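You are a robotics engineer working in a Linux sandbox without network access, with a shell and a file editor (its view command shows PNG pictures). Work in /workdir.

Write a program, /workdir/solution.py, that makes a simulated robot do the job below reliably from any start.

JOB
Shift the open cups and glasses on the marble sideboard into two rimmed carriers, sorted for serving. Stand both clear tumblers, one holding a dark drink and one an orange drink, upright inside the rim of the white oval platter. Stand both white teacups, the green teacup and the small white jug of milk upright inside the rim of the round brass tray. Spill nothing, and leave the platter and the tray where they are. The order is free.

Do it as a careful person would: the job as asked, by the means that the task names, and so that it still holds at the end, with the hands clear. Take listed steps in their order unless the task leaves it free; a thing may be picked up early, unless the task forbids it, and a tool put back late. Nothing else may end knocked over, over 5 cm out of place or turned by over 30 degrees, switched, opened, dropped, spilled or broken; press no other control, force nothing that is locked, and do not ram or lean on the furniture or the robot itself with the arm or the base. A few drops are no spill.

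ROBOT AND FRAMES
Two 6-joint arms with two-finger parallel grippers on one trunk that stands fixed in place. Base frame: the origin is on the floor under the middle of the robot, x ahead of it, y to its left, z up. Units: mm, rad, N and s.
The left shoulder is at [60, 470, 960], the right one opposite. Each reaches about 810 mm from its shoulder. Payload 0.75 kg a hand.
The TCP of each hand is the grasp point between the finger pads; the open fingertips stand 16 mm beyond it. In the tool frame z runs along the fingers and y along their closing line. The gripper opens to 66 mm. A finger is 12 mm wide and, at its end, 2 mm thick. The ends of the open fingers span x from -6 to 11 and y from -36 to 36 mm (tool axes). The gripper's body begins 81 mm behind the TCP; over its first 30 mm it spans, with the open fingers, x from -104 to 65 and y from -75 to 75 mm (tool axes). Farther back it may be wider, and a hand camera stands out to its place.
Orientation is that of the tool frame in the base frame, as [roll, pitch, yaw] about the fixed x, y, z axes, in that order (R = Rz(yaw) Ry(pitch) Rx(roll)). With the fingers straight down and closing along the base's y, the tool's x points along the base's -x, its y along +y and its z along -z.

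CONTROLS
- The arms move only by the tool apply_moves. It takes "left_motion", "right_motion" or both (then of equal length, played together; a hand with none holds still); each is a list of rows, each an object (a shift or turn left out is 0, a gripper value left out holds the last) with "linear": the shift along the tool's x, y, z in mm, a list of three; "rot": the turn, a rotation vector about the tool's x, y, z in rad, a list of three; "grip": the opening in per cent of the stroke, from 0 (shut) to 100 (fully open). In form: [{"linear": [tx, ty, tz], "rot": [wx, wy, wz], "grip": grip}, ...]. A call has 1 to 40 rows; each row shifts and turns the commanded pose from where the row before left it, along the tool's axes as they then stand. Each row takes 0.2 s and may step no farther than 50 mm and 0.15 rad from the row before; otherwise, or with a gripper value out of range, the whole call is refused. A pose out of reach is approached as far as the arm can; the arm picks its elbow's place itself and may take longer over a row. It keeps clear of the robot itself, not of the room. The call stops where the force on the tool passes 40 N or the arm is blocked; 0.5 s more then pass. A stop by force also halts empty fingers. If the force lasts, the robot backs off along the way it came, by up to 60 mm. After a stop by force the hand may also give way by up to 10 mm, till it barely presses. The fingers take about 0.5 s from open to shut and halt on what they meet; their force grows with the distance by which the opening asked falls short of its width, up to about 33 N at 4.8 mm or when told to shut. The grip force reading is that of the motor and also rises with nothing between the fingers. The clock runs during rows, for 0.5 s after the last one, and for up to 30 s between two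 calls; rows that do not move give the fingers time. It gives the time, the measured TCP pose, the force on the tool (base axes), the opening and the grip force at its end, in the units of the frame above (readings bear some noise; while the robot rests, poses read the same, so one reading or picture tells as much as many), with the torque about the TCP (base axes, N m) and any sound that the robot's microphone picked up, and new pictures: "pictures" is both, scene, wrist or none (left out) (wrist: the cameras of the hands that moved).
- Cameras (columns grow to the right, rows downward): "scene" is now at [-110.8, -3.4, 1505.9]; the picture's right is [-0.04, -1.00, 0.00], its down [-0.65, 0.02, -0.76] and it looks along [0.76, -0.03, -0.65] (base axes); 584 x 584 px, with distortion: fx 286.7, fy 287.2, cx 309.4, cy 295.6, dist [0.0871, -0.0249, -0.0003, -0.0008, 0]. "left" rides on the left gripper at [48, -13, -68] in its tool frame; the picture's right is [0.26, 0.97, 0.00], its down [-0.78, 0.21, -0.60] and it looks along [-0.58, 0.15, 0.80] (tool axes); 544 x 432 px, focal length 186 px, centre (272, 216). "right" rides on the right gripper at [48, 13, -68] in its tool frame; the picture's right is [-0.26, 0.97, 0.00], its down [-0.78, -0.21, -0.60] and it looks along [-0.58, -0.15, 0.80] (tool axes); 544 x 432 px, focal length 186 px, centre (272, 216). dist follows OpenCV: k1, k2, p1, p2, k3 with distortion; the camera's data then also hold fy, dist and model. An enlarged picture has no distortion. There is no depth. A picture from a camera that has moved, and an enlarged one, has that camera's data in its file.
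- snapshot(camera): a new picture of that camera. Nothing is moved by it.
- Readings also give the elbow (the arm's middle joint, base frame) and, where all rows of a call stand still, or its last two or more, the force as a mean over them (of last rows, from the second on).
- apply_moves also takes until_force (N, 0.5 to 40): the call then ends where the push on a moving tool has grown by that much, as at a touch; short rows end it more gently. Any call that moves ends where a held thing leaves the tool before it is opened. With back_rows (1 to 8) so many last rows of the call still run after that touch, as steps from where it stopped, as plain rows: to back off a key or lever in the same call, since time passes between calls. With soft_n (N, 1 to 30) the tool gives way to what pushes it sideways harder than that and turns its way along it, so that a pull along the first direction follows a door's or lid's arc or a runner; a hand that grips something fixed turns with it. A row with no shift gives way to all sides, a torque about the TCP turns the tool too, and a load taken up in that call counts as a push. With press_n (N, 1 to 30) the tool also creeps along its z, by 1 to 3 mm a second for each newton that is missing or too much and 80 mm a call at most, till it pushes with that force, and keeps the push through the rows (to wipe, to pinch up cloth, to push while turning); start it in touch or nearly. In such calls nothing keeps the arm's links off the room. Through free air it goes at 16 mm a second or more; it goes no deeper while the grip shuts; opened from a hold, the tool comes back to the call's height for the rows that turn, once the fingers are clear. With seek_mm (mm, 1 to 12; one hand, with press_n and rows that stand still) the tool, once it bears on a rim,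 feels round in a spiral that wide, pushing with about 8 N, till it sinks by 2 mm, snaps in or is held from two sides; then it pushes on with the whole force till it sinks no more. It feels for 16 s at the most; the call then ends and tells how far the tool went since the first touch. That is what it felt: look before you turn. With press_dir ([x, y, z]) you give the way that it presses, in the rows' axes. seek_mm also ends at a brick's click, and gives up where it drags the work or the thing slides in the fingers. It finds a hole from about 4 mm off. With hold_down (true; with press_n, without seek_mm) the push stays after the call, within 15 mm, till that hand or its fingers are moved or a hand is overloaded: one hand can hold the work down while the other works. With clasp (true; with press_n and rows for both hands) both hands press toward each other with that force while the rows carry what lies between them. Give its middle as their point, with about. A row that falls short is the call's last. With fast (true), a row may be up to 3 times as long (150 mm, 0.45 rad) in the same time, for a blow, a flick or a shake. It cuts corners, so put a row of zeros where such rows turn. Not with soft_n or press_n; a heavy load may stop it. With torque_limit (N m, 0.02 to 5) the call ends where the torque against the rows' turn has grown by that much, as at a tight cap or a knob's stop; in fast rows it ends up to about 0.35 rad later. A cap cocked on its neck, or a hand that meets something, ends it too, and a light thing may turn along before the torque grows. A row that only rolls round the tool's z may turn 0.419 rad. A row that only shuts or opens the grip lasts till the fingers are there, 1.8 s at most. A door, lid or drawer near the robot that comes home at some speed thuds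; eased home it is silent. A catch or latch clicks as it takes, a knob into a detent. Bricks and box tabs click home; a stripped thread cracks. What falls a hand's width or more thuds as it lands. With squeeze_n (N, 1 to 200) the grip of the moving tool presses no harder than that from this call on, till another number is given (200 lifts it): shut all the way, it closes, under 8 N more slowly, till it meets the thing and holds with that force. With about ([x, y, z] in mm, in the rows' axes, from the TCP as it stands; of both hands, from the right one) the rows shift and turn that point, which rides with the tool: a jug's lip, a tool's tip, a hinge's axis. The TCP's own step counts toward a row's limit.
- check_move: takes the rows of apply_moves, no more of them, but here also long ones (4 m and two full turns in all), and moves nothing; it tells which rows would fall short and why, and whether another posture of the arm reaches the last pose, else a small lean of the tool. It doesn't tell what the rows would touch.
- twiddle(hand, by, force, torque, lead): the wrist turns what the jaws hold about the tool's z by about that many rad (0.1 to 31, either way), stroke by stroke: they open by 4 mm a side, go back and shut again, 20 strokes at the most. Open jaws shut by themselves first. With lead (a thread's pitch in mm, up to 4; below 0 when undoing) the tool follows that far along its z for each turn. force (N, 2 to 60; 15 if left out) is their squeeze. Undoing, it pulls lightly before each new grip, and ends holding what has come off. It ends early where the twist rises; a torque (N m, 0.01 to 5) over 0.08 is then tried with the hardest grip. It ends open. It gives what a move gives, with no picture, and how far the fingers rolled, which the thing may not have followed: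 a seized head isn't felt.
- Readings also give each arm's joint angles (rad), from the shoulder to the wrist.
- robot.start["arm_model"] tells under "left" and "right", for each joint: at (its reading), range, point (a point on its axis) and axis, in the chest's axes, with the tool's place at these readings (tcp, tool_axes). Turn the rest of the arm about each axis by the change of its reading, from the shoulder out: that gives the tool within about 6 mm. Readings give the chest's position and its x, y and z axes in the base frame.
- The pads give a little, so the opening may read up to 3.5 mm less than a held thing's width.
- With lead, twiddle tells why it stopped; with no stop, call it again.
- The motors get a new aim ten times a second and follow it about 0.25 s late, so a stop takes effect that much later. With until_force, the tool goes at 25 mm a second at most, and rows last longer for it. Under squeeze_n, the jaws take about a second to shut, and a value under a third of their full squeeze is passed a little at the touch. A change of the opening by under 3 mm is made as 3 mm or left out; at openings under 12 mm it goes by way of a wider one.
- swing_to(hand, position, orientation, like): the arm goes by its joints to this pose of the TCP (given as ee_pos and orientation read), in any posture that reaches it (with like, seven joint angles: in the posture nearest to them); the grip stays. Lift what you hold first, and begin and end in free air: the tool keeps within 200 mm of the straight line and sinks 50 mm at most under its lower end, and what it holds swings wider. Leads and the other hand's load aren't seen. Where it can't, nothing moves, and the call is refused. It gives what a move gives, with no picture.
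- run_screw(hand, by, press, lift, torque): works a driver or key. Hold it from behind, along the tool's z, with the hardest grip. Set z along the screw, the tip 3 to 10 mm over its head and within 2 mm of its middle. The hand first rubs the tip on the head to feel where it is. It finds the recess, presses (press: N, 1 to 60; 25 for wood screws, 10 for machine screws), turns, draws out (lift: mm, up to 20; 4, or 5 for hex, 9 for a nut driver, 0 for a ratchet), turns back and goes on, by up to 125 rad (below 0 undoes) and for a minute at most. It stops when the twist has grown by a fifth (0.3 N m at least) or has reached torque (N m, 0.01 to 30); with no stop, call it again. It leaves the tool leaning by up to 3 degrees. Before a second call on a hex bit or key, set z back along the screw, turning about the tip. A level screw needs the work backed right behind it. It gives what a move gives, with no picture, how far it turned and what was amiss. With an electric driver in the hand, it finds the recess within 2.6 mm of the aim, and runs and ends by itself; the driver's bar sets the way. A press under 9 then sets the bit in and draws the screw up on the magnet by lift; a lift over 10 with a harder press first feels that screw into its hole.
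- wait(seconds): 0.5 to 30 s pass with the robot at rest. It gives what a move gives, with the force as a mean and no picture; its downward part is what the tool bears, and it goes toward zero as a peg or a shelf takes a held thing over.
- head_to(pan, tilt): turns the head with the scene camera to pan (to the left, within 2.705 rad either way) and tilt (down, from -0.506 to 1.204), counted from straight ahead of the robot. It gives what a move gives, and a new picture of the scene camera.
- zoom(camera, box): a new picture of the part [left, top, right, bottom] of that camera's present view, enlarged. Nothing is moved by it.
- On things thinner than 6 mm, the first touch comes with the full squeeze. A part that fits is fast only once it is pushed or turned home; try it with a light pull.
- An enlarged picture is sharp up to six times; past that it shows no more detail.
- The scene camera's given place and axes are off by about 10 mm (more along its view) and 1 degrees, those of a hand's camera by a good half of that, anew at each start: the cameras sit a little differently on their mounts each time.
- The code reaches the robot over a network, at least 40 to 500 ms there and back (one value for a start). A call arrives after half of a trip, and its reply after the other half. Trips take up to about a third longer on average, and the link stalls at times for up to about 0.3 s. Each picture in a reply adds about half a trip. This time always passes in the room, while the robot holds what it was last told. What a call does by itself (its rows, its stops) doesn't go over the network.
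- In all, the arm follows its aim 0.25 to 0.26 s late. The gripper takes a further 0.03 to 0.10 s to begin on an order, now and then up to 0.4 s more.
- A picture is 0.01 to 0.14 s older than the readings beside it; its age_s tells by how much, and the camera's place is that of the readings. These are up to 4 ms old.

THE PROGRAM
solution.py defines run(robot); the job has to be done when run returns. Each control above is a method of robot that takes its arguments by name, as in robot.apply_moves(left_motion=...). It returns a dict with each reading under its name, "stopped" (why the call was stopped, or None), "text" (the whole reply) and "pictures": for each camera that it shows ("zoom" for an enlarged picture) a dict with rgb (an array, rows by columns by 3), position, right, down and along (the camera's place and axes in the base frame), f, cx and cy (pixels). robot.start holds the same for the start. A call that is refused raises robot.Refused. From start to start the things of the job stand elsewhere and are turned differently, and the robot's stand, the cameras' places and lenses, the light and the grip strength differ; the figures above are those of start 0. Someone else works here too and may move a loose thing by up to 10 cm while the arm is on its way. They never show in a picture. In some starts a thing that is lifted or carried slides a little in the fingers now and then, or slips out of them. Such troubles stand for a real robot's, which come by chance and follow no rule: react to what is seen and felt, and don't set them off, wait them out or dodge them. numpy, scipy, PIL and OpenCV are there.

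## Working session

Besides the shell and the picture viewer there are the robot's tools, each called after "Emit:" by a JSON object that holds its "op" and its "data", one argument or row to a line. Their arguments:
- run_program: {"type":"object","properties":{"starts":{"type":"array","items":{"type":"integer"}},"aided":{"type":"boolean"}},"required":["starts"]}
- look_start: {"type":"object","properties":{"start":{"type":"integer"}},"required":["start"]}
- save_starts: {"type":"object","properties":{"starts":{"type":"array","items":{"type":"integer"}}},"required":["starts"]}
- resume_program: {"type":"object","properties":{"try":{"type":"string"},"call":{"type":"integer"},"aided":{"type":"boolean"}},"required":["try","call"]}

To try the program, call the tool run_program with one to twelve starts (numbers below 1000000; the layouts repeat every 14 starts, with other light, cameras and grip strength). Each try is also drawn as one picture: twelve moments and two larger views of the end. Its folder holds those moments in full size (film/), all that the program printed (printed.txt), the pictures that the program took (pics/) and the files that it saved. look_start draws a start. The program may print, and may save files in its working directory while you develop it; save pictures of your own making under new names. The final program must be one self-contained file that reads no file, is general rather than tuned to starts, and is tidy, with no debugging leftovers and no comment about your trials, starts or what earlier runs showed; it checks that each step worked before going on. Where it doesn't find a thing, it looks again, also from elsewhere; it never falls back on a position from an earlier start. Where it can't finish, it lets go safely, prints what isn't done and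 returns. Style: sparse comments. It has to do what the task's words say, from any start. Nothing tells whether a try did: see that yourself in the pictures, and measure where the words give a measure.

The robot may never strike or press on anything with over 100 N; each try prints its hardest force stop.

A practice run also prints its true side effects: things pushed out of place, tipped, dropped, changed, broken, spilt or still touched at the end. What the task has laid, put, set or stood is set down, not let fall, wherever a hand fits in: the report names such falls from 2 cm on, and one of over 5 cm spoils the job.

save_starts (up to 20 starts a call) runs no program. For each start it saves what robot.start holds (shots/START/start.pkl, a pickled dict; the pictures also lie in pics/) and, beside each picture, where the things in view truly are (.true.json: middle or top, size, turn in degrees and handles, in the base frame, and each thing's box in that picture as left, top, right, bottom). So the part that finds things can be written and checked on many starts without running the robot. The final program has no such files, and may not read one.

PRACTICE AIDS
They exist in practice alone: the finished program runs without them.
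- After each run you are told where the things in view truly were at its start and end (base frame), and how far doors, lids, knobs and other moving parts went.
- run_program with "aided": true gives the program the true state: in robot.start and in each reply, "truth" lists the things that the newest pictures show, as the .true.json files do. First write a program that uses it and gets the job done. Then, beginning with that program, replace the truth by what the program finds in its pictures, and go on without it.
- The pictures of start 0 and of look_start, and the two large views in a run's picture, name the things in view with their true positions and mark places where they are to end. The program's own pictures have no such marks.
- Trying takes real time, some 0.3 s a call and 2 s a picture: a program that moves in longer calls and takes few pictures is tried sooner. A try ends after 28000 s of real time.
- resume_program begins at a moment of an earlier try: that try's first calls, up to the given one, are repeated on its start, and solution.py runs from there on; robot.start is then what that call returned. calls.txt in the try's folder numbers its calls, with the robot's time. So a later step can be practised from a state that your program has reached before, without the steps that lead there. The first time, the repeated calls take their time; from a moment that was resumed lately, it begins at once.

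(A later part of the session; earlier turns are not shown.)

Emit:
{"op": "run_program", "data": {
  "starts": [52,53,54,55,56,57,58,59,60,61,62,63]
}}

```text
start 52: the program ran to its end; ended at 627 s after 333 calls; force stops 0; side effects: none; picture: runs/017_start52/film.png
truly, at the start (base frame, mm): tumbler middle [614.0, -449.0, 976.0], turned 66.0 degrees; platter top [535.0, -160.0, 936.0], turned 0.0 degrees; tumbler middle [395.0, -346.0, 976.0], turned 100.0 degrees; teacup middle [463.0, -557.0, 961.0], turned -86.0 degrees; brass tray top [520.0, 140.0, 933.0], turned -90.0 degrees; teacup middle [410.0, 392.0, 961.0], turned 90.0 degrees; teacup middle [530.0, 392.0, 961.0], turned 90.0 degrees; milk jug middle [488.0, 622.0, 980.0], turned 79.0 degrees; drawer key middle [365.0, 90.0, 842.0], turned to -0.0 degrees (shut 0.0, open 90.0); candle drawer ring middle [352.0, -645.0, 832.0], turned to 0.0 degrees (shut 0.0, open 120.0); brass tray middle [520.0, 140.0, 943.0], turned -90.0 degrees; silk daisy middle [547.0, 407.0, 1181.0], turned -90.0 degrees; silk marigold middle [588.0, 369.0, 1181.0], turned -90.0 degrees; silk marigold middle [570.0, 394.0, 1212.0], turned -90.0 degrees; silk marigold middle [609.0, 358.0, 1205.0], turned -90.0 degrees; serving platter middle [535.0, -160.0, 944.0], turned 0.0 degrees
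truly, at the end (base frame, mm): tumbler middle [497.0, -164.0, 982.0], turned 117.0 degrees; tumbler middle [588.0, -158.0, 982.0], turned 118.0 degrees; teacup middle [521.0, 51.0, 965.0], turned 4.0 degrees; brass tray top [520.0, 140.0, 933.0], turned -90.0 degrees; teacup middle [614.0, 128.0, 965.0], turned 71.0 degrees; teacup middle [543.0, 237.0, 965.0], turned 23.0 degrees; milk jug middle [424.0, 168.0, 984.0], turned 74.0 degrees; candle drawer ring middle [352.0, -645.0, 832.0], turned to 0.0 degrees (shut 0.0, open 120.0); silk marigold middle [551.0, 531.0, 1183.0], turned -90.0 degrees; silk marigold middle [546.0, 459.0, 1181.0], turned -90.0 degrees; linen drawer ring middle [352.0, 845.0, 832.0], turned to 0.0 degrees (shut 0.0, open 120.0); silk marigold middle [545.0, 486.0, 1219.0], turned -90.0 degrees; silk marigold middle [583.0, 564.0, 1183.0], turned -90.0 degrees; silk marigold middle [572.0, 537.0, 1217.0], turned -90.0 degrees; silk daisy middle [547.0, 407.0, 1181.0], turned -90.0 degrees; silver drawer ring middle [352.0, 385.0, 832.0], turned to 0.0 degrees (shut 0.0, open 120.0)
truly, parts that move: drawer key turns from 0 (shut) to 90 (open) degrees: -0 at the start, -0 to -0 on the way, -0 at the end; candle drawer ring turns from 0 (shut) to 120 (open) degrees: 0 at the start, 0 to 0 on the way, 0 at the end; linen drawer ring turns from 0 (shut) to 120 (open) degrees: 0 at the start, 0 to 0 on the way, 0 at the end; silver drawer ring turns from 0 (shut) to 120 (open) degrees: 0 at the start, 0 to 0 on the way, 0 at the end; candle drawer slides from 0 (shut) to 400 (open) mm: 0 at the start, 0 to 0 on the way, 0 at the end; silver drawer slides from 0 (shut) to 400 (open) mm: 0 at the start, 0 to 0 on the way, 0 at the end
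All six vessels stand on their carriers.

start 53: the program ran to its end; ended at 575 s after 363 calls; force stops 0; side effects: none; picture: runs/017_start53/film.png
truly, at the start (base frame, mm): tumbler middle [566.0, -396.0, 976.0], turned 2.0 degrees; platter top [535.0, -160.0, 936.0], turned 0.0 degrees; tumbler middle [424.0, -364.0, 976.0], turned 34.0 degrees; teacup middle [522.0, -522.0, 961.0], turned 84.0 degrees; brass tray top [520.0, 140.0, 933.0], turned -90.0 degrees; teacup middle [396.0, 387.0, 961.0], turned -109.0 degrees; teacup middle [530.0, 392.0, 961.0], turned 90.0 degrees; milk jug middle [435.0, 583.0, 980.0], turned 154.0 degrees; brass tray middle [520.0, 140.0, 943.0], turned -90.0 degrees; silk daisy middle [547.0, 407.0, 1181.0], turned -90.0 degrees; candle drawer ring middle [352.0, -645.0, 832.0], turned to 0.0 degrees (shut 0.0, open 120.0); drawer key middle [365.0, 90.0, 842.0], turned to -0.0 degrees (shut 0.0, open 90.0); silk marigold middle [570.0, 394.0, 1212.0], turned -90.0 degrees; silk marigold middle [609.0, 358.0, 1205.0], turned -90.0 degrees; silk marigold middle [546.0, 459.0, 1181.0], turned -90.0 degrees; silver drawer ring middle [352.0, 385.0, 832.0], turned to 0.0 degrees (shut 0.0, open 120.0)
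truly, at the end (base frame, mm): tumbler middle [498.0, -166.0, 982.0], turned 32.0 degrees; tumbler middle [587.0, -160.0, 982.0], turned 48.0 degrees; teacup middle [473.0, 53.0, 965.0], turned 165.0 degrees; brass tray top [520.0, 140.0, 933.0], turned -90.0 degrees; teacup middle [603.0, 111.0, 965.0], turned -135.0 degrees; teacup middle [553.0, 238.0, 965.0], turned 35.0 degrees; milk jug middle [424.0, 182.0, 984.0], turned 98.0 degrees; candle drawer ring middle [352.0, -645.0, 832.0], turned to 0.0 degrees (shut 0.0, open 120.0); silk marigold middle [551.0, 531.0, 1183.0], turned -90.0 degrees; silk marigold middle [546.0, 459.0, 1181.0], turned -90.0 degrees; linen drawer ring middle [352.0, 845.0, 832.0], turned to 0.0 degrees (shut 0.0, open 120.0); silk marigold middle [545.0, 486.0, 1219.0], turned -90.0 degrees; silk marigold middle [583.0, 564.0, 1183.0], turned -90.0 degrees; silk marigold middle [572.0, 537.0, 1217.0], turned -90.0 degrees; silk daisy middle [547.0, 407.0, 1181.0], turned -90.0 degrees; silver drawer ring middle [352.0, 385.0, 832.0], turned to 0.0 degrees (shut 0.0, open 120.0)
truly, parts that move: candle drawer ring turns from 0 (shut) to 120 (open) degrees: 0 at the start, 0 to 0 on the way, 0 at the end; drawer key turns from 0 (shut) to 90 (open) degrees: -0 at the start, -0 to -0 on the way, -0 at the end; silver drawer ring turns from 0 (shut) to 120 (open) degrees: 0 at the start, 0 to 0 on the way, 0 at the end; linen drawer ring turns from 0 (shut) to 120 (open) degrees: 0 at the start, 0 to 0 on the way, 0 at the end; candle drawer slides from 0 (shut) to 400 (open) mm: 0 at the start, 0 to 0 on the way, 0 at the end; silver drawer slides from 0 (shut) to 400 (open) mm: 0 at the start, 0 to 0 on the way, 0 at the end
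Trouble: the teacup has slid in the fingers.
All six vessels stand on their carriers.

start 54: the program ran to its end; ended at 602 s after 332 calls; force stops 0; side effects: none; picture: runs/017_start54/film.png
truly, at the start (base frame, mm): tumbler middle [449.0, -464.0, 976.0], turned -84.0 degrees; platter top [435.0, -210.0, 936.0], turned 0.0 degrees; tumbler middle [336.0, -440.0, 976.0], turned 143.0 degrees; teacup middle [404.0, -588.0, 961.0], turned -149.0 degrees; brass tray top [420.0, 90.0, 933.0], turned -90.0 degrees; teacup middle [302.0, 349.0, 961.0], turned 149.0 degrees; teacup middle [430.0, 342.0, 961.0], turned 90.0 degrees; milk jug middle [304.0, 576.0, 980.0], turned 100.0 degrees; brass tray middle [420.0, 90.0, 943.0], turned -90.0 degrees; silk marigold middle [488.0, 319.0, 1181.0], turned -90.0 degrees; silk daisy middle [447.0, 357.0, 1181.0], turned -90.0 degrees; candle drawer ring middle [252.0, -695.0, 832.0], turned to 0.0 degrees (shut 0.0, open 120.0); silk marigold middle [509.0, 308.0, 1205.0], turned -90.0 degrees; drawer key middle [265.0, 40.0, 842.0], turned to -0.0 degrees (shut 0.0, open 90.0); silk marigold middle [470.0, 344.0, 1212.0], turned -90.0 degrees; silk daisy middle [544.0, 312.0, 1183.0], turned -90.0 degrees
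truly, at the end (base frame, mm): tumbler middle [379.0, -211.0, 982.0], turned -42.0 degrees; tumbler middle [481.0, -211.0, 982.0], turned 160.0 degrees; teacup middle [425.0, -15.0, 965.0], turned -137.0 degrees; teacup middle [502.0, 116.0, 965.0], turned 124.0 degrees; teacup middle [338.0, 65.0, 965.0], turned -11.0 degrees; milk jug middle [415.0, 209.0, 984.0], turned 25.0 degrees; silk marigold middle [451.0, 481.0, 1183.0], turned -90.0 degrees; candle drawer ring middle [252.0, -695.0, 832.0], turned to 0.0 degrees (shut 0.0, open 120.0); silk marigold middle [483.0, 514.0, 1183.0], turned -90.0 degrees; linen drawer ring middle [252.0, 795.0, 832.0], turned to 0.0 degrees (shut 0.0, open 120.0); silk marigold middle [446.0, 409.0, 1181.0], turned -90.0 degrees; silk marigold middle [472.0, 487.0, 1217.0], turned -90.0 degrees; silk marigold middle [445.0, 436.0, 1219.0], turned -90.0 degrees; silk daisy middle [447.0, 357.0, 1181.0], turned -90.0 degrees; silk marigold middle [517.0, 517.0, 1213.0], turned -90.0 degrees; silk marigold middle [555.0, 520.0, 1184.0], turned -90.0 degrees
truly, parts that move: candle drawer ring turns from 0 (shut) to 120 (open) degrees: 0 at the start, 0 to 0 on the way, 0 at the end; drawer key turns from 0 (shut) to 90 (open) degrees: -0 at the start, -0 to -0 on the way, -0 at the end; linen drawer ring turns from 0 (shut) to 120 (open) degrees: 0 at the start, 0 to 0 on the way, 0 at the end; silver drawer ring turns from 0 (shut) to 120 (open) degrees: 0 at the start, 0 to 0 on the way, 0 at the end; silver drawer slides from 0 (shut) to 400 (open) mm: 0 at the start, 0 to 0 on the way, 0 at the end; candle drawer slides from 0 (shut) to 400 (open) mm: 0 at the start, 0 to 0 on the way, 0 at the end
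All six vessels stand on their carriers.

start 55: the program ran to its end; ended at 534 s after 334 calls; force stops 0; side effects: none; picture: runs/017_start55/film.png
truly, at the start (base frame, mm): tumbler middle [526.0, -481.0, 976.0], turned -56.0 degrees; platter top [485.0, -160.0, 936.0], turned 0.0 degrees; tumbler middle [328.0, -352.0, 976.0], turned 76.0 degrees; teacup middle [355.0, -539.0, 961.0], turned 20.0 degrees; brass tray top [470.0, 140.0, 933.0], turned -90.0 degrees; teacup middle [357.0, 466.0, 961.0], turned 91.0 degrees; teacup middle [480.0, 392.0, 961.0], turned 90.0 degrees; milk jug middle [347.0, 598.0, 980.0], turned 93.0 degrees; brass tray middle [470.0, 140.0, 943.0], turned -90.0 degrees; silk daisy middle [497.0, 407.0, 1181.0], turned -90.0 degrees; silk marigold middle [538.0, 369.0, 1181.0], turned -90.0 degrees; silk marigold middle [520.0, 394.0, 1212.0], turned -90.0 degrees; candle drawer ring middle [302.0, -645.0, 832.0], turned to 0.0 degrees (shut 0.0, open 120.0); silk marigold middle [559.0, 358.0, 1205.0], turned -90.0 degrees; drawer key middle [315.0, 90.0, 842.0], turned to -0.0 degrees (shut 0.0, open 90.0); silk marigold middle [496.0, 459.0, 1181.0], turned -90.0 degrees
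truly, at the end (base frame, mm): tumbler middle [439.0, -158.0, 982.0], turned -20.0 degrees; tumbler middle [533.0, -161.0, 982.0], turned 88.0 degrees; teacup middle [442.0, 61.0, 965.0], turned 93.0 degrees; brass tray top [470.0, 140.0, 933.0], turned -90.0 degrees; teacup middle [565.0, 122.0, 965.0], turned 59.0 degrees; teacup middle [523.0, 238.0, 965.0], turned 9.0 degrees; milk jug middle [419.0, 184.0, 984.0], turned 0.0 degrees; candle drawer ring middle [302.0, -645.0, 832.0], turned to 0.0 degrees (shut 0.0, open 120.0); silk marigold middle [501.0, 531.0, 1183.0], turned -90.0 degrees; silk marigold middle [496.0, 459.0, 1181.0], turned -90.0 degrees; silk marigold middle [495.0, 486.0, 1219.0], turned -90.0 degrees; silk marigold middle [533.0, 564.0, 1183.0], turned -90.0 degrees; silk marigold middle [522.0, 537.0, 1217.0], turned -90.0 degrees; linen drawer ring middle [302.0, 845.0, 832.0], turned to 0.0 degrees (shut 0.0, open 120.0); silk daisy middle [497.0, 407.0, 1181.0], turned -90.0 degrees; silver drawer ring middle [302.0, 385.0, 832.0], turned to 0.0 degrees (shut 0.0, open 120.0)
truly, parts that move: candle drawer ring turns from 0 (shut) to 120 (open) degrees: 0 at the start, 0 to 0 on the way, 0 at the end; drawer key turns from 0 (shut) to 90 (open) degrees: -0 at the start, -0 to -0 on the way, -0 at the end; linen drawer ring turns from 0 (shut) to 120 (open) degrees: 0 at the start, 0 to 0 on the way, 0 at the end; silver drawer ring turns from 0 (shut) to 120 (open) degrees: 0 at the start, 0 to 0 on the way, 0 at the end; candle drawer slides from 0 (shut) to 400 (open) mm: 0 at the start, 0 to 0 on the way, 0 at the end; silver drawer slides from 0 (shut) to 400 (open) mm: 0 at the start, 0 to 0 on the way, 0 at the end; silver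 drawer ring turns from 0 (shut) to 120 (open) degrees: 0 at the start, 0 to 0 on the way, 0 at the end; silver drawer ring turns from 0 (shut) to 120 (open) degrees: 0 at the start, 0 to 0 on the way, 0 at the end
All six vessels stand on their carriers.

start 56: the program ran to its end; ended at 614 s after 363 calls; force stops 0; side effects: none; picture: runs/017_start56/film.png
truly, at the start (base frame, mm): tumbler middle [588.0, -481.0, 976.0], turned 116.0 degrees; platter top [535.0, -210.0, 936.0], turned 0.0 degrees; tumbler middle [389.0, -412.0, 976.0], turned -61.0 degrees; teacup middle [423.0, -550.0, 961.0], turned 83.0 degrees; brass tray top [520.0, 90.0, 933.0], turned -90.0 degrees; teacup middle [389.0, 342.0, 961.0], turned 88.0 degrees; teacup middle [530.0, 342.0, 961.0], turned 90.0 degrees; milk jug middle [434.0, 552.0, 980.0], turned -101.0 degrees; drawer key middle [365.0, 40.0, 842.0], turned to -0.0 degrees (shut 0.0, open 90.0); brass tray middle [520.0, 90.0, 943.0], turned -90.0 degrees; candle drawer ring middle [352.0, -695.0, 832.0], turned to 0.0 degrees (shut 0.0, open 120.0); silk daisy middle [547.0, 357.0, 1181.0], turned -90.0 degrees; silk marigold middle [588.0, 319.0, 1181.0], turned -90.0 degrees; silk marigold middle [570.0, 344.0, 1212.0], turned -90.0 degrees; silk marigold middle [609.0, 308.0, 1205.0], turned -90.0 degrees; silk marigold middle [546.0, 409.0, 1181.0], turned -90.0 degrees
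truly, at the end (base frame, mm): tumbler middle [487.0, -209.0, 982.0], turned 159.0 degrees; tumbler middle [586.0, -210.0, 982.0], turned -40.0 degrees; teacup middle [521.0, -1.0, 965.0], turned 177.0 degrees; teacup middle [620.0, 108.0, 965.0], turned 49.0 degrees; teacup middle [433.0, 74.0, 965.0], turned -5.0 degrees; milk jug middle [482.0, 180.0, 984.0], turned -172.0 degrees; candle drawer ring middle [352.0, -695.0, 832.0], turned to 0.0 degrees (shut 0.0, open 120.0); linen drawer ring middle [352.0, 795.0, 832.0], turned to 0.0 degrees (shut 0.0, open 120.0); silk marigold middle [551.0, 481.0, 1183.0], turned -90.0 degrees; silk marigold middle [546.0, 409.0, 1181.0], turned -90.0 degrees; silk marigold middle [583.0, 514.0, 1183.0], turned -90.0 degrees; silk marigold middle [545.0, 436.0, 1219.0], turned -90.0 degrees; silk marigold middle [572.0, 487.0, 1217.0], turned -90.0 degrees
truly, parts that move: drawer key turns from 0 (shut) to 90 (open) degrees: -0 at the start, -0 to -0 on the way, -0 at the end; candle drawer ring turns from 0 (shut) to 120 (open) degrees: 0 at the start, 0 to 0 on the way, 0 at the end; linen drawer ring turns from 0 (shut) to 120 (open) degrees: 0 at the start, 0 to 0 on the way, 0 at the end; silver drawer ring turns from 0 (shut) to 120 (open) degrees: 0 at the start, 0 to 0 on the way, 0 at the end; candle drawer slides from 0 (shut) to 400 (open) mm: 0 at the start, 0 to 0 on the way, 0 at the end; silver drawer slides from 0 (shut) to 400 (open) mm: 0 at the start, 0 to 0 on the way, 0 at the end
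Trouble: the handle of the teacup points elsewhere.
Trouble: the handle of the teacup points elsewhere.
All six vessels stand on their carriers.

start 57: the program ran to its end; ended at 745 s after 383 calls; force stops 0; side effects: none; picture: runs/017_start57/film.png
truly, at the start (base frame, mm): tumbler middle [482.0, -372.0, 976.0], turned 179.0 degrees; platter top [485.0, -160.0, 936.0], turned 0.0 degrees; tumbler middle [343.0, -428.0, 976.0], turned 170.0 degrees; teacup middle [469.0, -510.0, 961.0], turned 54.0 degrees; brass tray top [470.0, 140.0, 933.0], turned -90.0 degrees; teacup middle [336.0, 404.0, 961.0], turned -103.0 degrees; teacup middle [480.0, 392.0, 961.0], turned 90.0 degrees; milk jug middle [382.0, 603.0, 980.0], turned 131.0 degrees; brass tray middle [470.0, 140.0, 943.0], turned -90.0 degrees; silk daisy middle [497.0, 407.0, 1181.0], turned -90.0 degrees; silk marigold middle [520.0, 394.0, 1212.0], turned -90.0 degrees; candle drawer ring middle [302.0, -645.0, 832.0], turned to 0.0 degrees (shut 0.0, open 120.0); silk marigold middle [559.0, 358.0, 1205.0], turned -90.0 degrees; drawer key middle [315.0, 90.0, 842.0], turned to -0.0 degrees (shut 0.0, open 90.0); silk marigold middle [496.0, 459.0, 1181.0], turned -90.0 degrees; silk marigold middle [558.0, 388.0, 1237.0], turned -90.0 degrees
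truly, at the end (base frame, mm): tumbler middle [436.0, -156.0, 982.0], turned -138.0 degrees; tumbler middle [532.0, -157.0, 982.0], turned -178.0 degrees; teacup middle [447.0, 58.0, 965.0], turned 88.0 degrees; brass tray top [470.0, 140.0, 933.0], turned -90.0 degrees; teacup middle [562.0, 108.0, 965.0], turned -91.0 degrees; teacup middle [504.0, 238.0, 965.0], turned 23.0 degrees; milk jug middle [376.0, 180.0, 984.0], turned 97.0 degrees; silk marigold middle [501.0, 531.0, 1183.0], turned -90.0 degrees; candle drawer ring middle [302.0, -645.0, 832.0], turned to 0.0 degrees (shut 0.0, open 120.0); silk marigold middle [496.0, 459.0, 1181.0], turned -90.0 degrees; silk marigold middle [495.0, 486.0, 1219.0], turned -90.0 degrees; silk marigold middle [533.0, 564.0, 1183.0], turned -90.0 degrees; silk marigold middle [522.0, 537.0, 1217.0], turned -90.0 degrees; linen drawer ring middle [302.0, 845.0, 832.0], turned to 0.0 degrees (shut 0.0, open 120.0); silk daisy middle [497.0, 407.0, 1181.0], turned -90.0 degrees; silver drawer ring middle [302.0, 385.0, 832.0], turned to 0.0 degrees (shut 0.0, open 120.0)
truly, parts that move: candle drawer ring turns from 0 (shut) to 120 (open) degrees: 0 at the start, 0 to 0 on the way, 0 at the end; drawer key turns from 0 (shut) to 90 (open) degrees: -0 at the start, -0 to -0 on the way, -0 at the end; linen drawer ring turns from 0 (shut) to 120 (open) degrees: 0 at the start, 0 to 0 on the way, 0 at the end; silver drawer ring turns from 0 (shut) to 120 (open) degrees: 0 at the start, 0 to 0 on the way, 0 at the end; candle drawer slides from 0 (shut) to 400 (open) mm: 0 at the start, 0 to 0 on the way, 0 at the end; silver drawer slides from 0 (shut) to 400 (open) mm: 0 at the start, 0 to 0 on the way, 0 at the end
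Trouble: the handle of the teacup points elsewhere.
Trouble: the handle of the teacup points elsewhere.
Trouble: the handle of the teacup points elsewhere.
All six vessels stand on their carriers.

start 58: the program ran to its end; ended at 666 s after 395 calls; force stops 0; side effects: none; picture: runs/017_start58/film.png
truly, at the start (base frame, mm): tumbler middle [570.0, -397.0, 976.0], turned 86.0 degrees; platter top [535.0, -110.0, 936.0], turned 0.0 degrees; tumbler middle [457.0, -359.0, 976.0], turned -122.0 degrees; teacup middle [541.0, -496.0, 961.0], turned -180.0 degrees; brass tray top [520.0, 190.0, 933.0], turned -90.0 degrees; teacup middle [399.0, 458.0, 961.0], turned -134.0 degrees; teacup middle [530.0, 442.0, 961.0], turned 90.0 degrees; milk jug middle [430.0, 651.0, 980.0], turned -16.0 degrees; candle drawer ring middle [352.0, -595.0, 832.0], turned to 0.0 degrees (shut 0.0, open 120.0); drawer key middle [365.0, 140.0, 842.0], turned to -0.0 degrees (shut 0.0, open 90.0); brass tray middle [520.0, 190.0, 943.0], turned -90.0 degrees; silk daisy middle [547.0, 457.0, 1181.0], turned -90.0 degrees; silk marigold middle [588.0, 419.0, 1181.0], turned -90.0 degrees; silver drawer ring middle [352.0, -135.0, 832.0], turned to 0.0 degrees (shut 0.0, open 120.0); serving platter middle [535.0, -110.0, 944.0], turned 0.0 degrees; silk marigold middle [570.0, 444.0, 1212.0], turned -90.0 degrees
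truly, at the end (base frame, mm): tumbler middle [483.0, -110.0, 982.0], turned 122.0 degrees; platter top [535.0, -110.0, 936.0], turned 0.0 degrees; tumbler middle [579.0, -106.0, 982.0], turned -112.0 degrees; teacup middle [479.0, 108.0, 965.0], turned -178.0 degrees; brass tray top [520.0, 190.0, 933.0], turned -90.0 degrees; teacup middle [602.0, 136.0, 965.0], turned -115.0 degrees; teacup middle [575.0, 282.0, 965.0], turned 14.0 degrees; milk jug middle [446.0, 220.0, 984.0], turned -39.0 degrees; candle drawer ring middle [352.0, -595.0, 832.0], turned to 0.0 degrees (shut 0.0, open 120.0); silk marigold middle [551.0, 581.0, 1183.0], turned -90.0 degrees; silk marigold middle [546.0, 509.0, 1181.0], turned -90.0 degrees; silk marigold middle [545.0, 536.0, 1219.0], turned -90.0 degrees; silk daisy middle [547.0, 457.0, 1181.0], turned -90.0 degrees; silver drawer ring middle [352.0, 435.0, 832.0], turned to 0.0 degrees (shut 0.0, open 120.0); silk marigold middle [583.0, 614.0, 1183.0], turned -90.0 degrees; silk marigold middle [572.0, 587.0, 1217.0], turned -90.0 degrees
truly, parts that move: candle drawer ring turns from 0 (shut) to 120 (open) degrees: 0 at the start, 0 to 0 on the way, 0 at the end; drawer key turns from 0 (shut) to 90 (open) degrees: -0 at the start, -0 to -0 on the way, -0 at the end; silver drawer ring turns from 0 (shut) to 120 (open) degrees: 0 at the start, 0 to 0 on the way, 0 at the end; linen drawer ring turns from 0 (shut) to 120 (open) degrees: 0 at the start, 0 to 0 on the way, 0 at the end; silver drawer slides from 0 (shut) to 400 (open) mm: 0 at the start, 0 to 0 on the way, 0 at the end; candle drawer slides from 0 (shut) to 400 (open) mm: 0 at the start, 0 to 0 on the way, 0 at the end
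Trouble: the handle of the teacup points elsewhere.
Trouble: the handle of the teacup points elsewhere.
Trouble: the handle of the teacup points elsewhere.
Trouble: the teacup has slid in the fingers.
All six vessels stand on their carriers.

start 59: the program ran to its end; ended at 584 s after 352 calls; force stops 0; side effects: none; picture: runs/017_start59/film.png
truly, at the start (base frame, mm): tumbler middle [590.0, -451.0, 976.0], turned 153.0 degrees; platter top [535.0, -160.0, 936.0], turned 0.0 degrees; tumbler middle [447.0, -347.0, 976.0], turned -172.0 degrees; teacup middle [397.0, -566.0, 961.0], turned -143.0 degrees; brass tray top [520.0, 140.0, 933.0], turned -90.0 degrees; teacup middle [403.0, 421.0, 961.0], turned 55.0 degrees; teacup middle [530.0, 392.0, 961.0], turned 90.0 degrees; milk jug middle [501.0, 656.0, 980.0], turned 46.0 degrees; silk daisy middle [547.0, 407.0, 1181.0], turned -90.0 degrees; brass tray middle [520.0, 140.0, 943.0], turned -90.0 degrees; silk marigold middle [588.0, 369.0, 1181.0], turned -90.0 degrees; candle drawer ring middle [352.0, -645.0, 832.0], turned to 0.0 degrees (shut 0.0, open 120.0); drawer key middle [365.0, 90.0, 842.0], turned to -0.0 degrees (shut 0.0, open 90.0); silk marigold middle [570.0, 394.0, 1212.0], turned -90.0 degrees; silk marigold middle [546.0, 459.0, 1181.0], turned -90.0 degrees; silk marigold middle [609.0, 358.0, 1205.0], turned -90.0 degrees
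truly, at the end (base frame, mm): tumbler middle [486.0, -159.0, 982.0], turned -157.0 degrees; platter top [535.0, -160.0, 936.0], turned 0.0 degrees; tumbler middle [579.0, -155.0, 982.0], turned -162.0 degrees; teacup middle [478.0, 46.0, 965.0], turned -155.0 degrees; brass tray top [520.0, 140.0, 933.0], turned -90.0 degrees; teacup middle [630.0, 109.0, 965.0], turned -37.0 degrees; teacup middle [570.0, 238.0, 965.0], turned 23.0 degrees; milk jug middle [449.0, 178.0, 984.0], turned 2.0 degrees; candle drawer ring middle [352.0, -645.0, 832.0], turned to 0.0 degrees (shut 0.0, open 120.0); silk marigold middle [551.0, 531.0, 1183.0], turned -90.0 degrees; silk marigold middle [546.0, 459.0, 1181.0], turned -90.0 degrees; linen drawer ring middle [352.0, 845.0, 832.0], turned to 0.0 degrees (shut 0.0, open 120.0); silk marigold middle [545.0, 486.0, 1219.0], turned -90.0 degrees; silk marigold middle [583.0, 564.0, 1183.0], turned -90.0 degrees; silk marigold middle [572.0, 537.0, 1217.0], turned -90.0 degrees; silk daisy middle [547.0, 407.0, 1181.0], turned -90.0 degrees
truly, parts that move: candle drawer ring turns from 0 (shut) to 120 (open) degrees: 0 at the start, 0 to 0 on the way, 0 at the end; drawer key turns from 0 (shut) to 90 (open) degrees: -0 at the start, -0 to -0 on the way, -0 at the end; linen drawer ring turns from 0 (shut) to 120 (open) degrees: 0 at the start, 0 to 0 on the way, 0 at the end; silver drawer ring turns from 0 (shut) to 120 (open) degrees: 0 at the start, 0 to 0 on the way, 0 at the end; candle drawer slides from 0 (shut) to 400 (open) mm: 0 at the start, 0 to 0 on the way, 0 at the end; silver drawer slides from 0 (shut) to 400 (open) mm: 0 at the start, 0 to 0 on the way, 0 at the end; linen drawer slides from 0 (shut) to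 400 (open) mm: 0 at the start, 0 to 0 on the way, 0 at the end
Trouble: the handle of the teacup points elsewhere.
Trouble: the handle of the teacup points elsewhere.
All six vessels stand on their carriers.

start 60: the program ran to its end; ended at 783 s after 456 calls; force stops 0; side effects: none; picture: runs/017_start60/film.png
truly, at the start (base frame, mm): tumbler middle [555.0, -324.0, 976.0], turned 42.0 degrees; platter top [535.0, -110.0, 936.0], turned 0.0 degrees; tumbler middle [410.0, -290.0, 976.0], turned -90.0 degrees; teacup middle [394.0, -406.0, 961.0], turned -95.0 degrees; brass tray top [520.0, 190.0, 933.0], turned -90.0 degrees; teacup middle [379.0, 436.0, 961.0], turned -89.0 degrees; teacup middle [530.0, 442.0, 961.0], turned 90.0 degrees; milk jug middle [464.0, 651.0, 980.0], turned -172.0 degrees; brass tray middle [520.0, 190.0, 943.0], turned -90.0 degrees; candle drawer ring middle [352.0, -595.0, 832.0], turned to 0.0 degrees (shut 0.0, open 120.0); drawer key middle [365.0, 140.0, 842.0], turned to -0.0 degrees (shut 0.0, open 90.0); silk daisy middle [547.0, 457.0, 1181.0], turned -90.0 degrees; silk marigold middle [588.0, 419.0, 1181.0], turned -90.0 degrees; silk marigold middle [570.0, 444.0, 1212.0], turned -90.0 degrees; silk marigold middle [609.0, 408.0, 1205.0], turned -90.0 degrees; candle drawer middle [584.0, -595.0, 818.0], slid to 0.0 (shut 0.0, open 400.0)
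truly, at the end (base frame, mm): tumbler middle [475.0, -122.0, 982.0], turned 69.0 degrees; tumbler middle [582.0, -114.0, 982.0], turned -39.0 degrees; teacup middle [482.0, 106.0, 965.0], turned 11.0 degrees; brass tray top [520.0, 190.0, 933.0], turned -90.0 degrees; teacup middle [603.0, 139.0, 965.0], turned -103.0 degrees; teacup middle [575.0, 298.0, 965.0], turned 21.0 degrees; milk jug middle [438.0, 255.0, 984.0], turned 86.0 degrees; candle drawer ring middle [352.0, -595.0, 832.0], turned to 0.0 degrees (shut 0.0, open 120.0); silk marigold middle [551.0, 581.0, 1183.0], turned -90.0 degrees; silk marigold middle [546.0, 509.0, 1181.0], turned -90.0 degrees; silk marigold middle [545.0, 536.0, 1219.0], turned -90.0 degrees; silk daisy middle [547.0, 457.0, 1181.0], turned -90.0 degrees; silver drawer ring middle [352.0, 435.0, 832.0], turned to 0.0 degrees (shut 0.0, open 120.0); silk marigold middle [572.0, 587.0, 1217.0], turned -90.0 degrees; silk marigold middle [583.0, 614.0, 1183.0], turned -90.0 degrees; linen drawer ring middle [352.0, 895.0, 832.0], turned to 0.0 degrees (shut 0.0, open 120.0)
truly, parts that move: candle drawer ring turns from 0 (shut) to 120 (open) degrees: 0 at the start, 0 to 0 on the way, 0 at the end; drawer key turns from 0 (shut) to 90 (open) degrees: -0 at the start, -0 to -0 on the way, -0 at the end; candle drawer slides from 0 (shut) to 400 (open) mm: 0 at the start, 0 to 0 on the way, 0 at the end; silver drawer ring turns from 0 (shut) to 120 (open) degrees: 0 at the start, 0 to 0 on the way, 0 at the end; linen drawer ring turns from 0 (shut) to 120 (open) degrees: 0 at the start, 0 to 0 on the way, 0 at the end; silver drawer slides from 0 (shut) to 400 (open) mm: 0 at the start, 0 to 0 on the way, 0 at the end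; silver drawer ring turns from 0 (shut) to 120 (open) degrees: 0 at the start, 0 to 0 on the way, 0 at the end; silver drawer ring turns from 0 (shut) to 120 (open) degrees: 0 at the start, 0 to 0 on the way, 0 at the end
Trouble: the tumbler is 36 mm from where it was.
Trouble: the tumbler is not seen where it was.
Trouble: the tumbler is 41 mm from where it was.
Trouble: the tumbler is not seen where it was.
Trouble: the tumbler is not seen where it was.
Trouble: the tumbler is not seen where it was.
Trouble: the tumbler has slid in the fingers.
All six vessels stand on their carriers.

start 61: the program ran to its end; ended at 533 s after 348 calls; force stops 0; side effects: none; picture: runs/017_start61/film.png
truly, at the start (base frame, mm): tumbler middle [519.0, -414.0, 976.0], turned 161.0 degrees; platter top [535.0, -210.0, 936.0], turned 0.0 degrees; tumbler middle [410.0, -390.0, 976.0], turned -90.0 degrees; teacup middle [546.0, -619.0, 961.0], turned -51.0 degrees; brass tray top [520.0, 90.0, 933.0], turned -90.0 degrees; teacup middle [385.0, 357.0, 961.0], turned 104.0 degrees; teacup middle [530.0, 342.0, 961.0], turned 90.0 degrees; milk jug middle [389.0, 567.0, 980.0], turned 65.0 degrees; drawer key middle [365.0, 40.0, 842.0], turned to -0.0 degrees (shut 0.0, open 90.0); brass tray middle [520.0, 90.0, 943.0], turned -90.0 degrees; silver drawer ring middle [352.0, -235.0, 832.0], turned to 0.0 degrees (shut 0.0, open 120.0); silk daisy middle [547.0, 357.0, 1181.0], turned -90.0 degrees; serving platter middle [535.0, -210.0, 944.0], turned 0.0 degrees; silk marigold middle [588.0, 319.0, 1181.0], turned -90.0 degrees; silk marigold middle [570.0, 344.0, 1212.0], turned -90.0 degrees; silk marigold middle [546.0, 409.0, 1181.0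], turned -90.0 degrees
truly, at the end (base frame, mm): tumbler middle [495.0, -210.0, 982.0], turned 165.0 degrees; platter top [535.0, -210.0, 936.0], turned 0.0 degrees; tumbler middle [588.0, -212.0, 982.0], turned -76.0 degrees; teacup middle [533.0, -4.0, 965.0], turned 11.0 degrees; teacup middle [621.0, 96.0, 965.0], turned 45.0 degrees; teacup middle [530.0, 183.0, 965.0], turned 12.0 degrees; milk jug middle [440.0, 84.0, 984.0], turned -8.0 degrees; candle drawer ring middle [352.0, -695.0, 832.0], turned to 0.0 degrees (shut 0.0, open 120.0); linen drawer ring middle [352.0, 795.0, 832.0], turned to 0.0 degrees (shut 0.0, open 120.0); silk marigold middle [551.0, 481.0, 1183.0], turned -90.0 degrees; silk marigold middle [546.0, 409.0, 1181.0], turned -90.0 degrees; silk marigold middle [583.0, 514.0, 1183.0], turned -90.0 degrees; silk marigold middle [545.0, 436.0, 1219.0], turned -90.0 degrees; silk marigold middle [572.0, 487.0, 1217.0], turned -90.0 degrees
truly, parts that move: drawer key turns from 0 (shut) to 90 (open) degrees: -0 at the start, -0 to -0 on the way, -0 at the end; silver drawer ring turns from 0 (shut) to 120 (open) degrees: 0 at the start, 0 to 0 on the way, 0 at the end; linen drawer ring turns from 0 (shut) to 120 (open) degrees: 0 at the start, 0 to 0 on the way, 0 at the end; candle drawer ring turns from 0 (shut) to 120 (open) degrees: 0 at the start, 0 to 0 on the way, 0 at the end; silver drawer slides from 0 (shut) to 400 (open) mm: 0 at the start, 0 to 0 on the way, 0 at the end; candle drawer slides from 0 (shut) to 400 (open) mm: 0 at the start, 0 to 0 on the way, 0 at the end
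All six vessels stand on their carriers.

start 62: the program ran to its end; ended at 729 s after 440 calls; force stops 0; side effects: none; picture: runs/017_start62/film.png
truly, at the start (base frame, mm): tumbler middle [566.0, -489.0, 976.0], turned 89.0 degrees; platter top [535.0, -210.0, 936.0], turned 0.0 degrees; tumbler middle [382.0, -408.0, 976.0], turned 175.0 degrees; teacup middle [396.0, -633.0, 961.0], turned 30.0 degrees; brass tray top [520.0, 90.0, 933.0], turned -90.0 degrees; teacup middle [398.0, 332.0, 961.0], turned 29.0 degrees; teacup middle [530.0, 342.0, 961.0], turned 90.0 degrees; milk jug middle [453.0, 531.0, 980.0], turned 90.0 degrees; drawer key middle [365.0, 40.0, 842.0], turned to -0.0 degrees (shut 0.0, open 90.0); candle drawer ring middle [352.0, -695.0, 832.0], turned to 0.0 degrees (shut 0.0, open 120.0); brass tray middle [520.0, 90.0, 943.0], turned -90.0 degrees; silk daisy middle [547.0, 357.0, 1181.0], turned -90.0 degrees; silk marigold middle [588.0, 319.0, 1181.0], turned -90.0 degrees; silk marigold middle [570.0, 344.0, 1212.0], turned -90.0 degrees; silk marigold middle [609.0, 308.0, 1205.0], turned -90.0 degrees; silk marigold middle [546.0, 409.0, 1181.0], turned -90.0 degrees
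truly, at the end (base frame, mm): tumbler middle [501.0, -210.0, 982.0], turned 122.0 degrees; tumbler middle [598.0, -215.0, 982.0], turned -171.0 degrees; teacup middle [507.0, 6.0, 965.0], turned 137.0 degrees; teacup middle [613.0, 91.0, 965.0], turned -33.0 degrees; teacup middle [519.0, 179.0, 965.0], turned 5.0 degrees; milk jug middle [422.0, 103.0, 984.0], turned 88.0 degrees; candle drawer ring middle [352.0, -695.0, 832.0], turned to 0.0 degrees (shut 0.0, open 120.0); linen drawer ring middle [352.0, 795.0, 832.0], turned to 0.0 degrees (shut 0.0, open 120.0); silk marigold middle [551.0, 481.0, 1183.0], turned -90.0 degrees; silk marigold middle [546.0, 409.0, 1181.0], turned -90.0 degrees; silk marigold middle [583.0, 514.0, 1183.0], turned -90.0 degrees; silk marigold middle [545.0, 436.0, 1219.0], turned -90.0 degrees; silk marigold middle [572.0, 487.0, 1217.0], turned -90.0 degrees
truly, parts that move: drawer key turns from 0 (shut) to 90 (open) degrees: -0 at the start, -0 to -0 on the way, -0 at the end; candle drawer ring turns from 0 (shut) to 120 (open) degrees: 0 at the start, 0 to 0 on the way, 0 at the end; silver drawer ring turns from 0 (shut) to 120 (open) degrees: 0 at the start, 0 to 0 on the way, 0 at the end; linen drawer ring turns from 0 (shut) to 120 (open) degrees: 0 at the start, 0 to 0 on the way, 0 at the end; candle drawer slides from 0 (shut) to 400 (open) mm: 0 at the start, 0 to 0 on the way, 0 at the end; silver drawer slides from 0 (shut) to 400 (open) mm: 0 at the start, 0 to 0 on the way, 0 at the end
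Trouble: the tumbler is not seen where it was.
Trouble: the tumbler is not seen where it was.
All six vessels stand on their carriers.

start 63: the program ran to its end; ended at 513 s after 332 calls; force stops 0; side effects: none; picture: runs/017_start63/film.png
truly, at the start (base frame, mm): tumbler middle [512.0, -317.0, 976.0], turned 104.0 degrees; platter top [435.0, -110.0, 936.0], turned 0.0 degrees; tumbler middle [298.0, -334.0, 976.0], turned -56.0 degrees; teacup middle [310.0, -526.0, 961.0], turned -110.0 degrees; brass tray top [438.0, 196.0, 933.0], turned -179.0 degrees; teacup middle [310.0, 442.0, 961.0], turned 90.0 degrees; teacup middle [430.0, 442.0, 961.0], turned 90.0 degrees; milk jug middle [342.0, 607.0, 980.0], turned -118.0 degrees; brass tray middle [438.0, 196.0, 943.0], turned -179.0 degrees; silk marigold middle [584.0, -377.0, 1182.0], turned -90.0 degrees; silk daisy middle [447.0, 457.0, 1181.0], turned -90.0 degrees; silk marigold middle [509.0, 408.0, 1205.0], turned -90.0 degrees; silk marigold middle [579.0, -324.0, 1181.0], turned -90.0 degrees; silk marigold middle [578.0, -350.0, 1208.0], turned -90.0 degrees; silk marigold middle [470.0, 444.0, 1212.0], turned -90.0 degrees; drawer key middle [265.0, 140.0, 842.0], turned to -0.0 degrees (shut 0.0, open 90.0)
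truly, at the end (base frame, mm): tumbler middle [383.0, -108.0, 982.0], turned 122.0 degrees; tumbler middle [487.0, -110.0, 982.0], turned -43.0 degrees; teacup middle [418.0, 113.0, 965.0], turned 13.0 degrees; brass tray top [438.0, 196.0, 933.0], turned -179.0 degrees; teacup middle [530.0, 168.0, 965.0], turned 66.0 degrees; teacup middle [486.0, 295.0, 965.0], turned 23.0 degrees; milk jug middle [320.0, 231.0, 984.0], turned -149.0 degrees; silk marigold middle [451.0, 581.0, 1183.0], turned -90.0 degrees; silk marigold middle [446.0, 509.0, 1181.0], turned -90.0 degrees; silk marigold middle [445.0, 536.0, 1219.0], turned -90.0 degrees; silk marigold middle [483.0, 614.0, 1183.0], turned -90.0 degrees; candle drawer ring middle [252.0, -595.0, 832.0], turned to 0.0 degrees (shut 0.0, open 120.0); silk daisy middle [447.0, 457.0, 1181.0], turned -90.0 degrees; silk marigold middle [472.0, 587.0, 1217.0], turned -90.0 degrees; silver drawer ring middle [252.0, 435.0, 832.0], turned to 0.0 degrees (shut 0.0, open 120.0); silk marigold middle [467.0, 485.0, 1241.0], turned -90.0 degrees
truly, parts that move: drawer key turns from 0 (shut) to 90 (open) degrees: -0 at the start, -0 to -0 on the way, -0 at the end; candle drawer ring turns from 0 (shut) to 120 (open) degrees: 0 at the start, 0 to 0 on the way, 0 at the end; silver drawer ring turns from 0 (shut) to 120 (open) degrees: 0 at the start, 0 to 0 on the way, 0 at the end; silver drawer slides from 0 (shut) to 400 (open) mm: 0 at the start, 0 to 0 on the way, 0 at the end; candle drawer slides from 0 (shut) to 400 (open) mm: 0 at the start, 0 to 0 on the way, 0 at the end
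All six vessels stand on their carriers.
```

```bash
cd /workdir; grep -c '^ok' /tmp/o0.txt /tmp/o1.txt; grep LEFT /tmp/o0.txt /tmp/o1.txt; grep -E 'SURVEY|PLAN|hover|TROUBLE|check|scout' runs/017_start60/log.txt | sed 's/\.0,/,/g; s/\.0\]/]/g' | cut -c1-420 | head -70
```

```text
/tmp/o0.txt:19
/tmp/o1.txt:19
SURVEY [('brass tray', [489, 192, 930], 0, 1.0), ('platter', [499, -107, 930], -1, 1.0), ('wide urn', [620, 500, 930], 0, 1.0), ('tall urn', [732, -312, 930], 0, 1.0), ('tumbler', [380, -286, 930], 0, 0.84), ('teacup', [350, 434, 930], -90, 0.8), ('teacup', [500, 416, 930], 90, 0.8), ('tumbler', [530, -309, 930], 0, 0.78), ('teacup', [368, -377, 930], -95, 0.75), ('milk jug', [452, 638, 930], -115, 0.54)]
PLAN left teacup [349.5 434.3 930. ] -> [575.9 153.3 948. ] cost 13.42 tilt 33.48 phi -171.29 top 39.00
hover 0.82 off [26.6  7.5 -0.3] vs expected [26.6  7.5 -0.3] lean [-1.1  0.1  4.2]
check brass tray [-2.5 -0.6  1.1] 0.79 0.00
check platter [-0.5 -0.2  0.6] 0.70 0.00
check teacup [0.2 0.1 3.1] 0.84 0.00
check teacup [ 0.8  0.3 -0.5] 0.83 0.00
check teacup [ 0.5 -0.2  0.1] 0.83 0.21
SURVEY [('brass tray', [490, 192, 930], 0, 1.0), ('platter', [498, -107, 930], 0, 1.0), ('wide urn', [620, 500, 930], 0, 1.0), ('tall urn', [732, -312, 930], 0, 1.0), ('tumbler', [380, -286, 930], 0, 0.83), ('tumbler', [531, -309, 930], 0, 0.79), ('teacup', [500, 416, 930], 90, 0.78), ('teacup', [368, -377, 930], -95, 0.74), ('teacup', [575, 152, 933], -90, 0.73), ('milk jug', [453, 638, 930], -170, 0.6)]
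PLAN right tumbler [ 530.6 -308.8  930. ] -> [ 549.4 -107.   951. ] cost 16.91 tilt 33.12 phi -89.53 top 39.00
hover 0.82 off [ 29.7 -20.1  -0.9] vs expected [ 29.7 -20.1  -0.9] lean [-2.9 -1.9  0. ]
TROUBLE the tumbler is 36 mm from where it was
SURVEY [('brass tray', [490, 192, 930], 0, 1.0), ('platter', [498, -107, 930], 0, 1.0), ('wide urn', [620, 500, 930], 0, 1.0), ('tall urn', [732, -312, 930], 0, 1.0), ('tumbler', [380, -286, 930], 0, 0.83), ('teacup', [500, 416, 930], 90, 0.79), ('tumbler', [530, -309, 930], 0, 0.76), ('teacup', [368, -377, 930], -95, 0.76), ('teacup', [574, 151, 933], -105, 0.72), ('milk jug', [453, 638, 930], -170, 0.57)]
PLAN right tumbler [ 530.3 -308.7  930. ] -> [ 549.2 -106.9  951. ] cost 17.14 tilt 33.12 phi 159.53 top 39.00
hover 0.71 off [ 30.3 -18.3   0.2] vs expected [ 22.1 -12.7   0.5] lean [-2.7 -2.8 -0. ]
check platter [0.6 0.1 0.1] 0.62 0.00
check tumbler [1.4 1.1 0.9] 0.21 0.00
TROUBLE the tumbler is not seen where it was
SURVEY [('brass tray', [490, 192, 930], 0, 1.0), ('platter', [499, -107, 930], 0, 1.0), ('wide urn', [620, 500, 930], 0, 1.0), ('tall urn', [732, -312, 930], 0, 1.0), ('tumbler', [380, -286, 930], 0, 0.83), ('tumbler', [530, -309, 930], 0, 0.8), ('teacup', [500, 416, 930], 90, 0.78), ('teacup', [368, -377, 930], -95, 0.75), ('teacup', [574, 151, 933], -105, 0.75), ('milk jug', [452, 637, 930], -170, 0.58)]
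PLAN right tumbler [ 379.8 -286.2  930. ] -> [ 550.  -106.9  951. ] cost 17.61 tilt 33.12 phi 139.53 top 39.00
hover 0.69 off [49.4 -5.1 -1.5] vs expected [41.1  0.5 -1.2] lean [-1.8 -5.   0. ]
TROUBLE the tumbler is 41 mm from where it was
SURVEY [('brass tray', [490, 191, 930], 0, 1.0), ('platter', [499, -107, 930], 0, 1.0), ('wide urn', [620, 500, 930], 0, 1.0), ('tall urn', [732, -312, 930], 0, 1.0), ('tumbler', [380, -286, 930], 0, 0.85), ('tumbler', [530, -309, 930], 0, 0.81), ('teacup', [500, 416, 930], 90, 0.77), ('teacup', [367, -377, 930], -95, 0.75), ('teacup', [575, 152, 933], -105, 0.7), ('milk jug', [453, 638, 930], -170, 0.55)]
PLAN right tumbler [ 530.4 -308.8  930. ] -> [ 549.5 -107.1  951. ] cost 18.34 tilt 33.12 phi -149.53 top 39.00
hover 0.89 off [ 27.8 -18.8   3.3] vs expected [  9.5 -13.3   3.9] lean [-2.7 -0.8 -0. ]
check platter [-0.   0.4 -0. ] 0.61 0.00
check tumbler [1.8 1.  0.8] 0.22 0.00
TROUBLE the tumbler is not seen where it was
SURVEY [('brass tray', [490, 191, 930], 0, 1.0), ('platter', [498, -107, 930], 0, 1.0), ('wide urn', [620, 500, 930], 0, 1.0), ('tall urn', [732, -312, 930], 0, 1.0), ('tumbler', [380, -286, 930], 0, 0.85), ('tumbler', [530, -309, 930], 0, 0.81), ('teacup', [500, 416, 930], 90, 0.77), ('teacup', [368, -377, 930], -95, 0.76), ('teacup', [574, 151, 933], -105, 0.74), ('milk jug', [452, 638, 930], -170, 0.6)]
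PLAN right tumbler [ 379.9 -286.2  930. ] -> [ 548.9 -107.2  951. ] cost 18.37 tilt 33.12 phi -39.53 top 39.00
hover 0.81 off [ 34.4 -11.   -5.3] vs expected [16.1 -5.5 -4.7] lean [-3.4 -2.2 -0. ]
check platter [0.8 0.1 0.4] 0.67 0.00
check tumbler [0.7 1.2 1.3] 0.20 0.00
TROUBLE the tumbler is not seen where it was
SURVEY [('brass tray', [490, 192, 930], 0, 1.0), ('platter', [499, -107, 930], 0, 1.0), ('wide urn', [620, 500, 930], 0, 1.0), ('tall urn', [732, -312, 930], 0, 1.0), ('tumbler', [380, -286, 930], 0, 0.85), ('tumbler', [530, -309, 930], 0, 0.8), ('teacup', [500, 416, 930], 90, 0.76), ('teacup', [367, -377, 930], -95, 0.74), ('teacup', [574, 151, 933], -105, 0.71), ('milk jug', [452, 637, 930], -170, 0.57)]
PLAN right tumbler [ 530.4 -308.8  930. ] -> [ 549.5 -107.1  951. ] cost 18.66 tilt 33.12 phi 79.53 top 39.00
hover 0.84 off [ 31.4 -19.9   6.9] vs expected [ 13.1 -14.4   7.5] lean [-3.3 -1.2  0. ]
check platter [-1.1 -0.   1.2] 0.69 0.00
check tumbler [1.1 1.5 0.7] 0.22 0.00
TROUBLE the tumbler is not seen where it was
SURVEY [('brass tray', [490, 192, 930], 0, 1.0), ('platter', [499, -107, 930], 0, 1.0), ('wide urn', [620, 500, 930], 0, 1.0), ('tall urn', [732, -312, 930], 0, 1.0), ('tumbler', [380, -286, 930], 0, 0.84), ('tumbler', [530, -309, 930], 0, 0.79), ('teacup', [500, 416, 930], 90, 0.78), ('teacup', [574, 151, 933], -105, 0.75), ('teacup', [368, -377, 930], -95, 0.74), ('milk jug', [452, 637, 930], -170, 0.55)]
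PLAN right tumbler [ 379.8 -286.3  930. ] -> [ 549.8 -106.9  951. ] cost 18.41 tilt 33.12 phi 99.53 top 39.00
hover 0.70 off [39.8 -7.2  5.2] vs expected [21.5 -1.8  5.8] lean [-2.2 -2.  -0. ]
check platter [ 0.7  0.2 -0.1] 0.65 0.00
TROUBLE the tumbler has slid in the fingers
SURVEY [('brass tray', [490, 192, 930], 0, 1.0), ('platter', [498, -107, 930], 0, 1.0), ('wide urn', [620, 500, 930], 0, 1.0), ('tall urn', [732, -312, 930], 0, 1.0), ('tumbler', [531, -309, 930], 0, 0.82), ('tumbler', [556, -112, 936], 0, 0.8), ('teacup', [368, -377, 930], -95, 0.76), ('teacup', [499, 416, 930], 90, 0.75), ('teacup', [575, 151, 933], -105, 0.72), ('milk jug', [452, 637, 930], -170, 0.6)]
PLAN left teacup [499.3 415.7 930. ] -> [528.5 278.3 948. ] cost 19.35 tilt 47.29 phi 90.95 top 39.00
hover 0.75 off [ 20.6  12.8 -10. ] vs expected [ -6.7   9.  -11.3] lean [-2.3  4.3  0. ]
check brass tray [0.5 0.1 0.3] 0.82 0.00
check teacup [ 1.3  0.4 -0.1] 0.77 0.00
check teacup [-2.7 -0.7  3.4] 0.89 0.00
SURVEY [('brass tray', [490, 192, 930], 0, 1.0), ('platter', [499, -107, 930], 0, 1.0), ('wide urn', [620, 500, 930], 0, 1.0), ('tall urn', [732, -312, 930], 0, 1.0), ('tumbler', [531, -309, 930], 0, 0.81), ('tumbler', [556, -112, 936], 0, 0.79), ('teacup', [368, -377, 930], -95, 0.79), ('teacup', [535, 281, 933], 90, 0.77), ('teacup', [574, 151, 933], -105, 0.71), ('milk jug', [452, 638, 930], -170, 0.64)]
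PLAN right teacup [ 367.6 -376.8  930. ] -> [447. 107. 948.] cost 22.79 tilt 54.23 phi -69.14 top 39.00
hover 0.73 off [ 30.1 -16.6   4.7] vs expected [ -7.3 -10.2   1. ] lean [-1.5  1.3  0. ]
check brass tray [-0.3 -0.   0.5] 0.73 0.00
check platter [0.3 0.2 0.2] 0.57 0.00
check tumbler [-1.   0.3 -2.3] 0.84 0.00
check teacup [ 1.5  0.6 -1.8] 0.83 0.00
check teacup [-2.6 -0.8  3.7] 0.87 0.00
check tumbler [-1.4  0.4  0.9] 0.54 0.21
check teacup [ 1.5  0.6 -1.8] 0.81 0.21
check teacup [-2.9 -0.7  3.8] 0.88 0.21
SURVEY [('brass tray', [490, 192, 930], 0, 1.0), ('platter', [499, -107, 930], 0, 1.0), ('wide urn', [620, 500, 930], 0, 1.0), ('tall urn', [732, -312, 930], 0, 1.0), ('teacup', [439, 105, 933], 10, 0.91), ('tumbler', [530, -309, 930], 0, 0.82), ('tumbler', [557, -113, 936], 0, 0.79), ('teacup', [536, 281, 933], 90, 0.75), ('teacup', [576, 152, 933], -105, 0.69), ('milk jug', [452, 638, 930], -170, 0.63)]
PLAN right tumbler [ 529.8 -308.6  930. ] -> [ 448.4 -106.5  951. ] cost 40.52 tilt 26.16 phi 126.77 top 39.00
hover 0.85 off [ 35.4 -18.9   2.2] vs expected [ 13.4 -15.6  -1.4] lean [-2.2 -3.5  0. ]
check platter [-1.   0.  -0.1] 0.59 0.00
check tumbler [ 1.3 -0.6 -1.5] 0.91 0.00
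check tumbler [-1.5  0.7  0.2] 0.51 0.00
check tumbler [-0.3 -0.8 -0.9] 0.56 0.36
SURVEY [('brass tray', [490, 192, 930], 0, 1.0), ('platter', [498, -107, 930], 0, 1.0), ('wide urn', [620, 500, 930], 0, 1.0), ('tall urn', [732, -312, 930], 0, 1.0), ('teacup', [439, 105, 933], 45, 0.91), ('tumbler', [449, -120, 936], 0, 0.87), ('teacup', [536, 282, 933], 90, 0.75), ('tumbler', [558, -113, 936], 0, 0.74), ('teacup', [576, 152, 933], -105, 0.68), ('milk jug', [452, 637, 930], -170, 0.61)]
```

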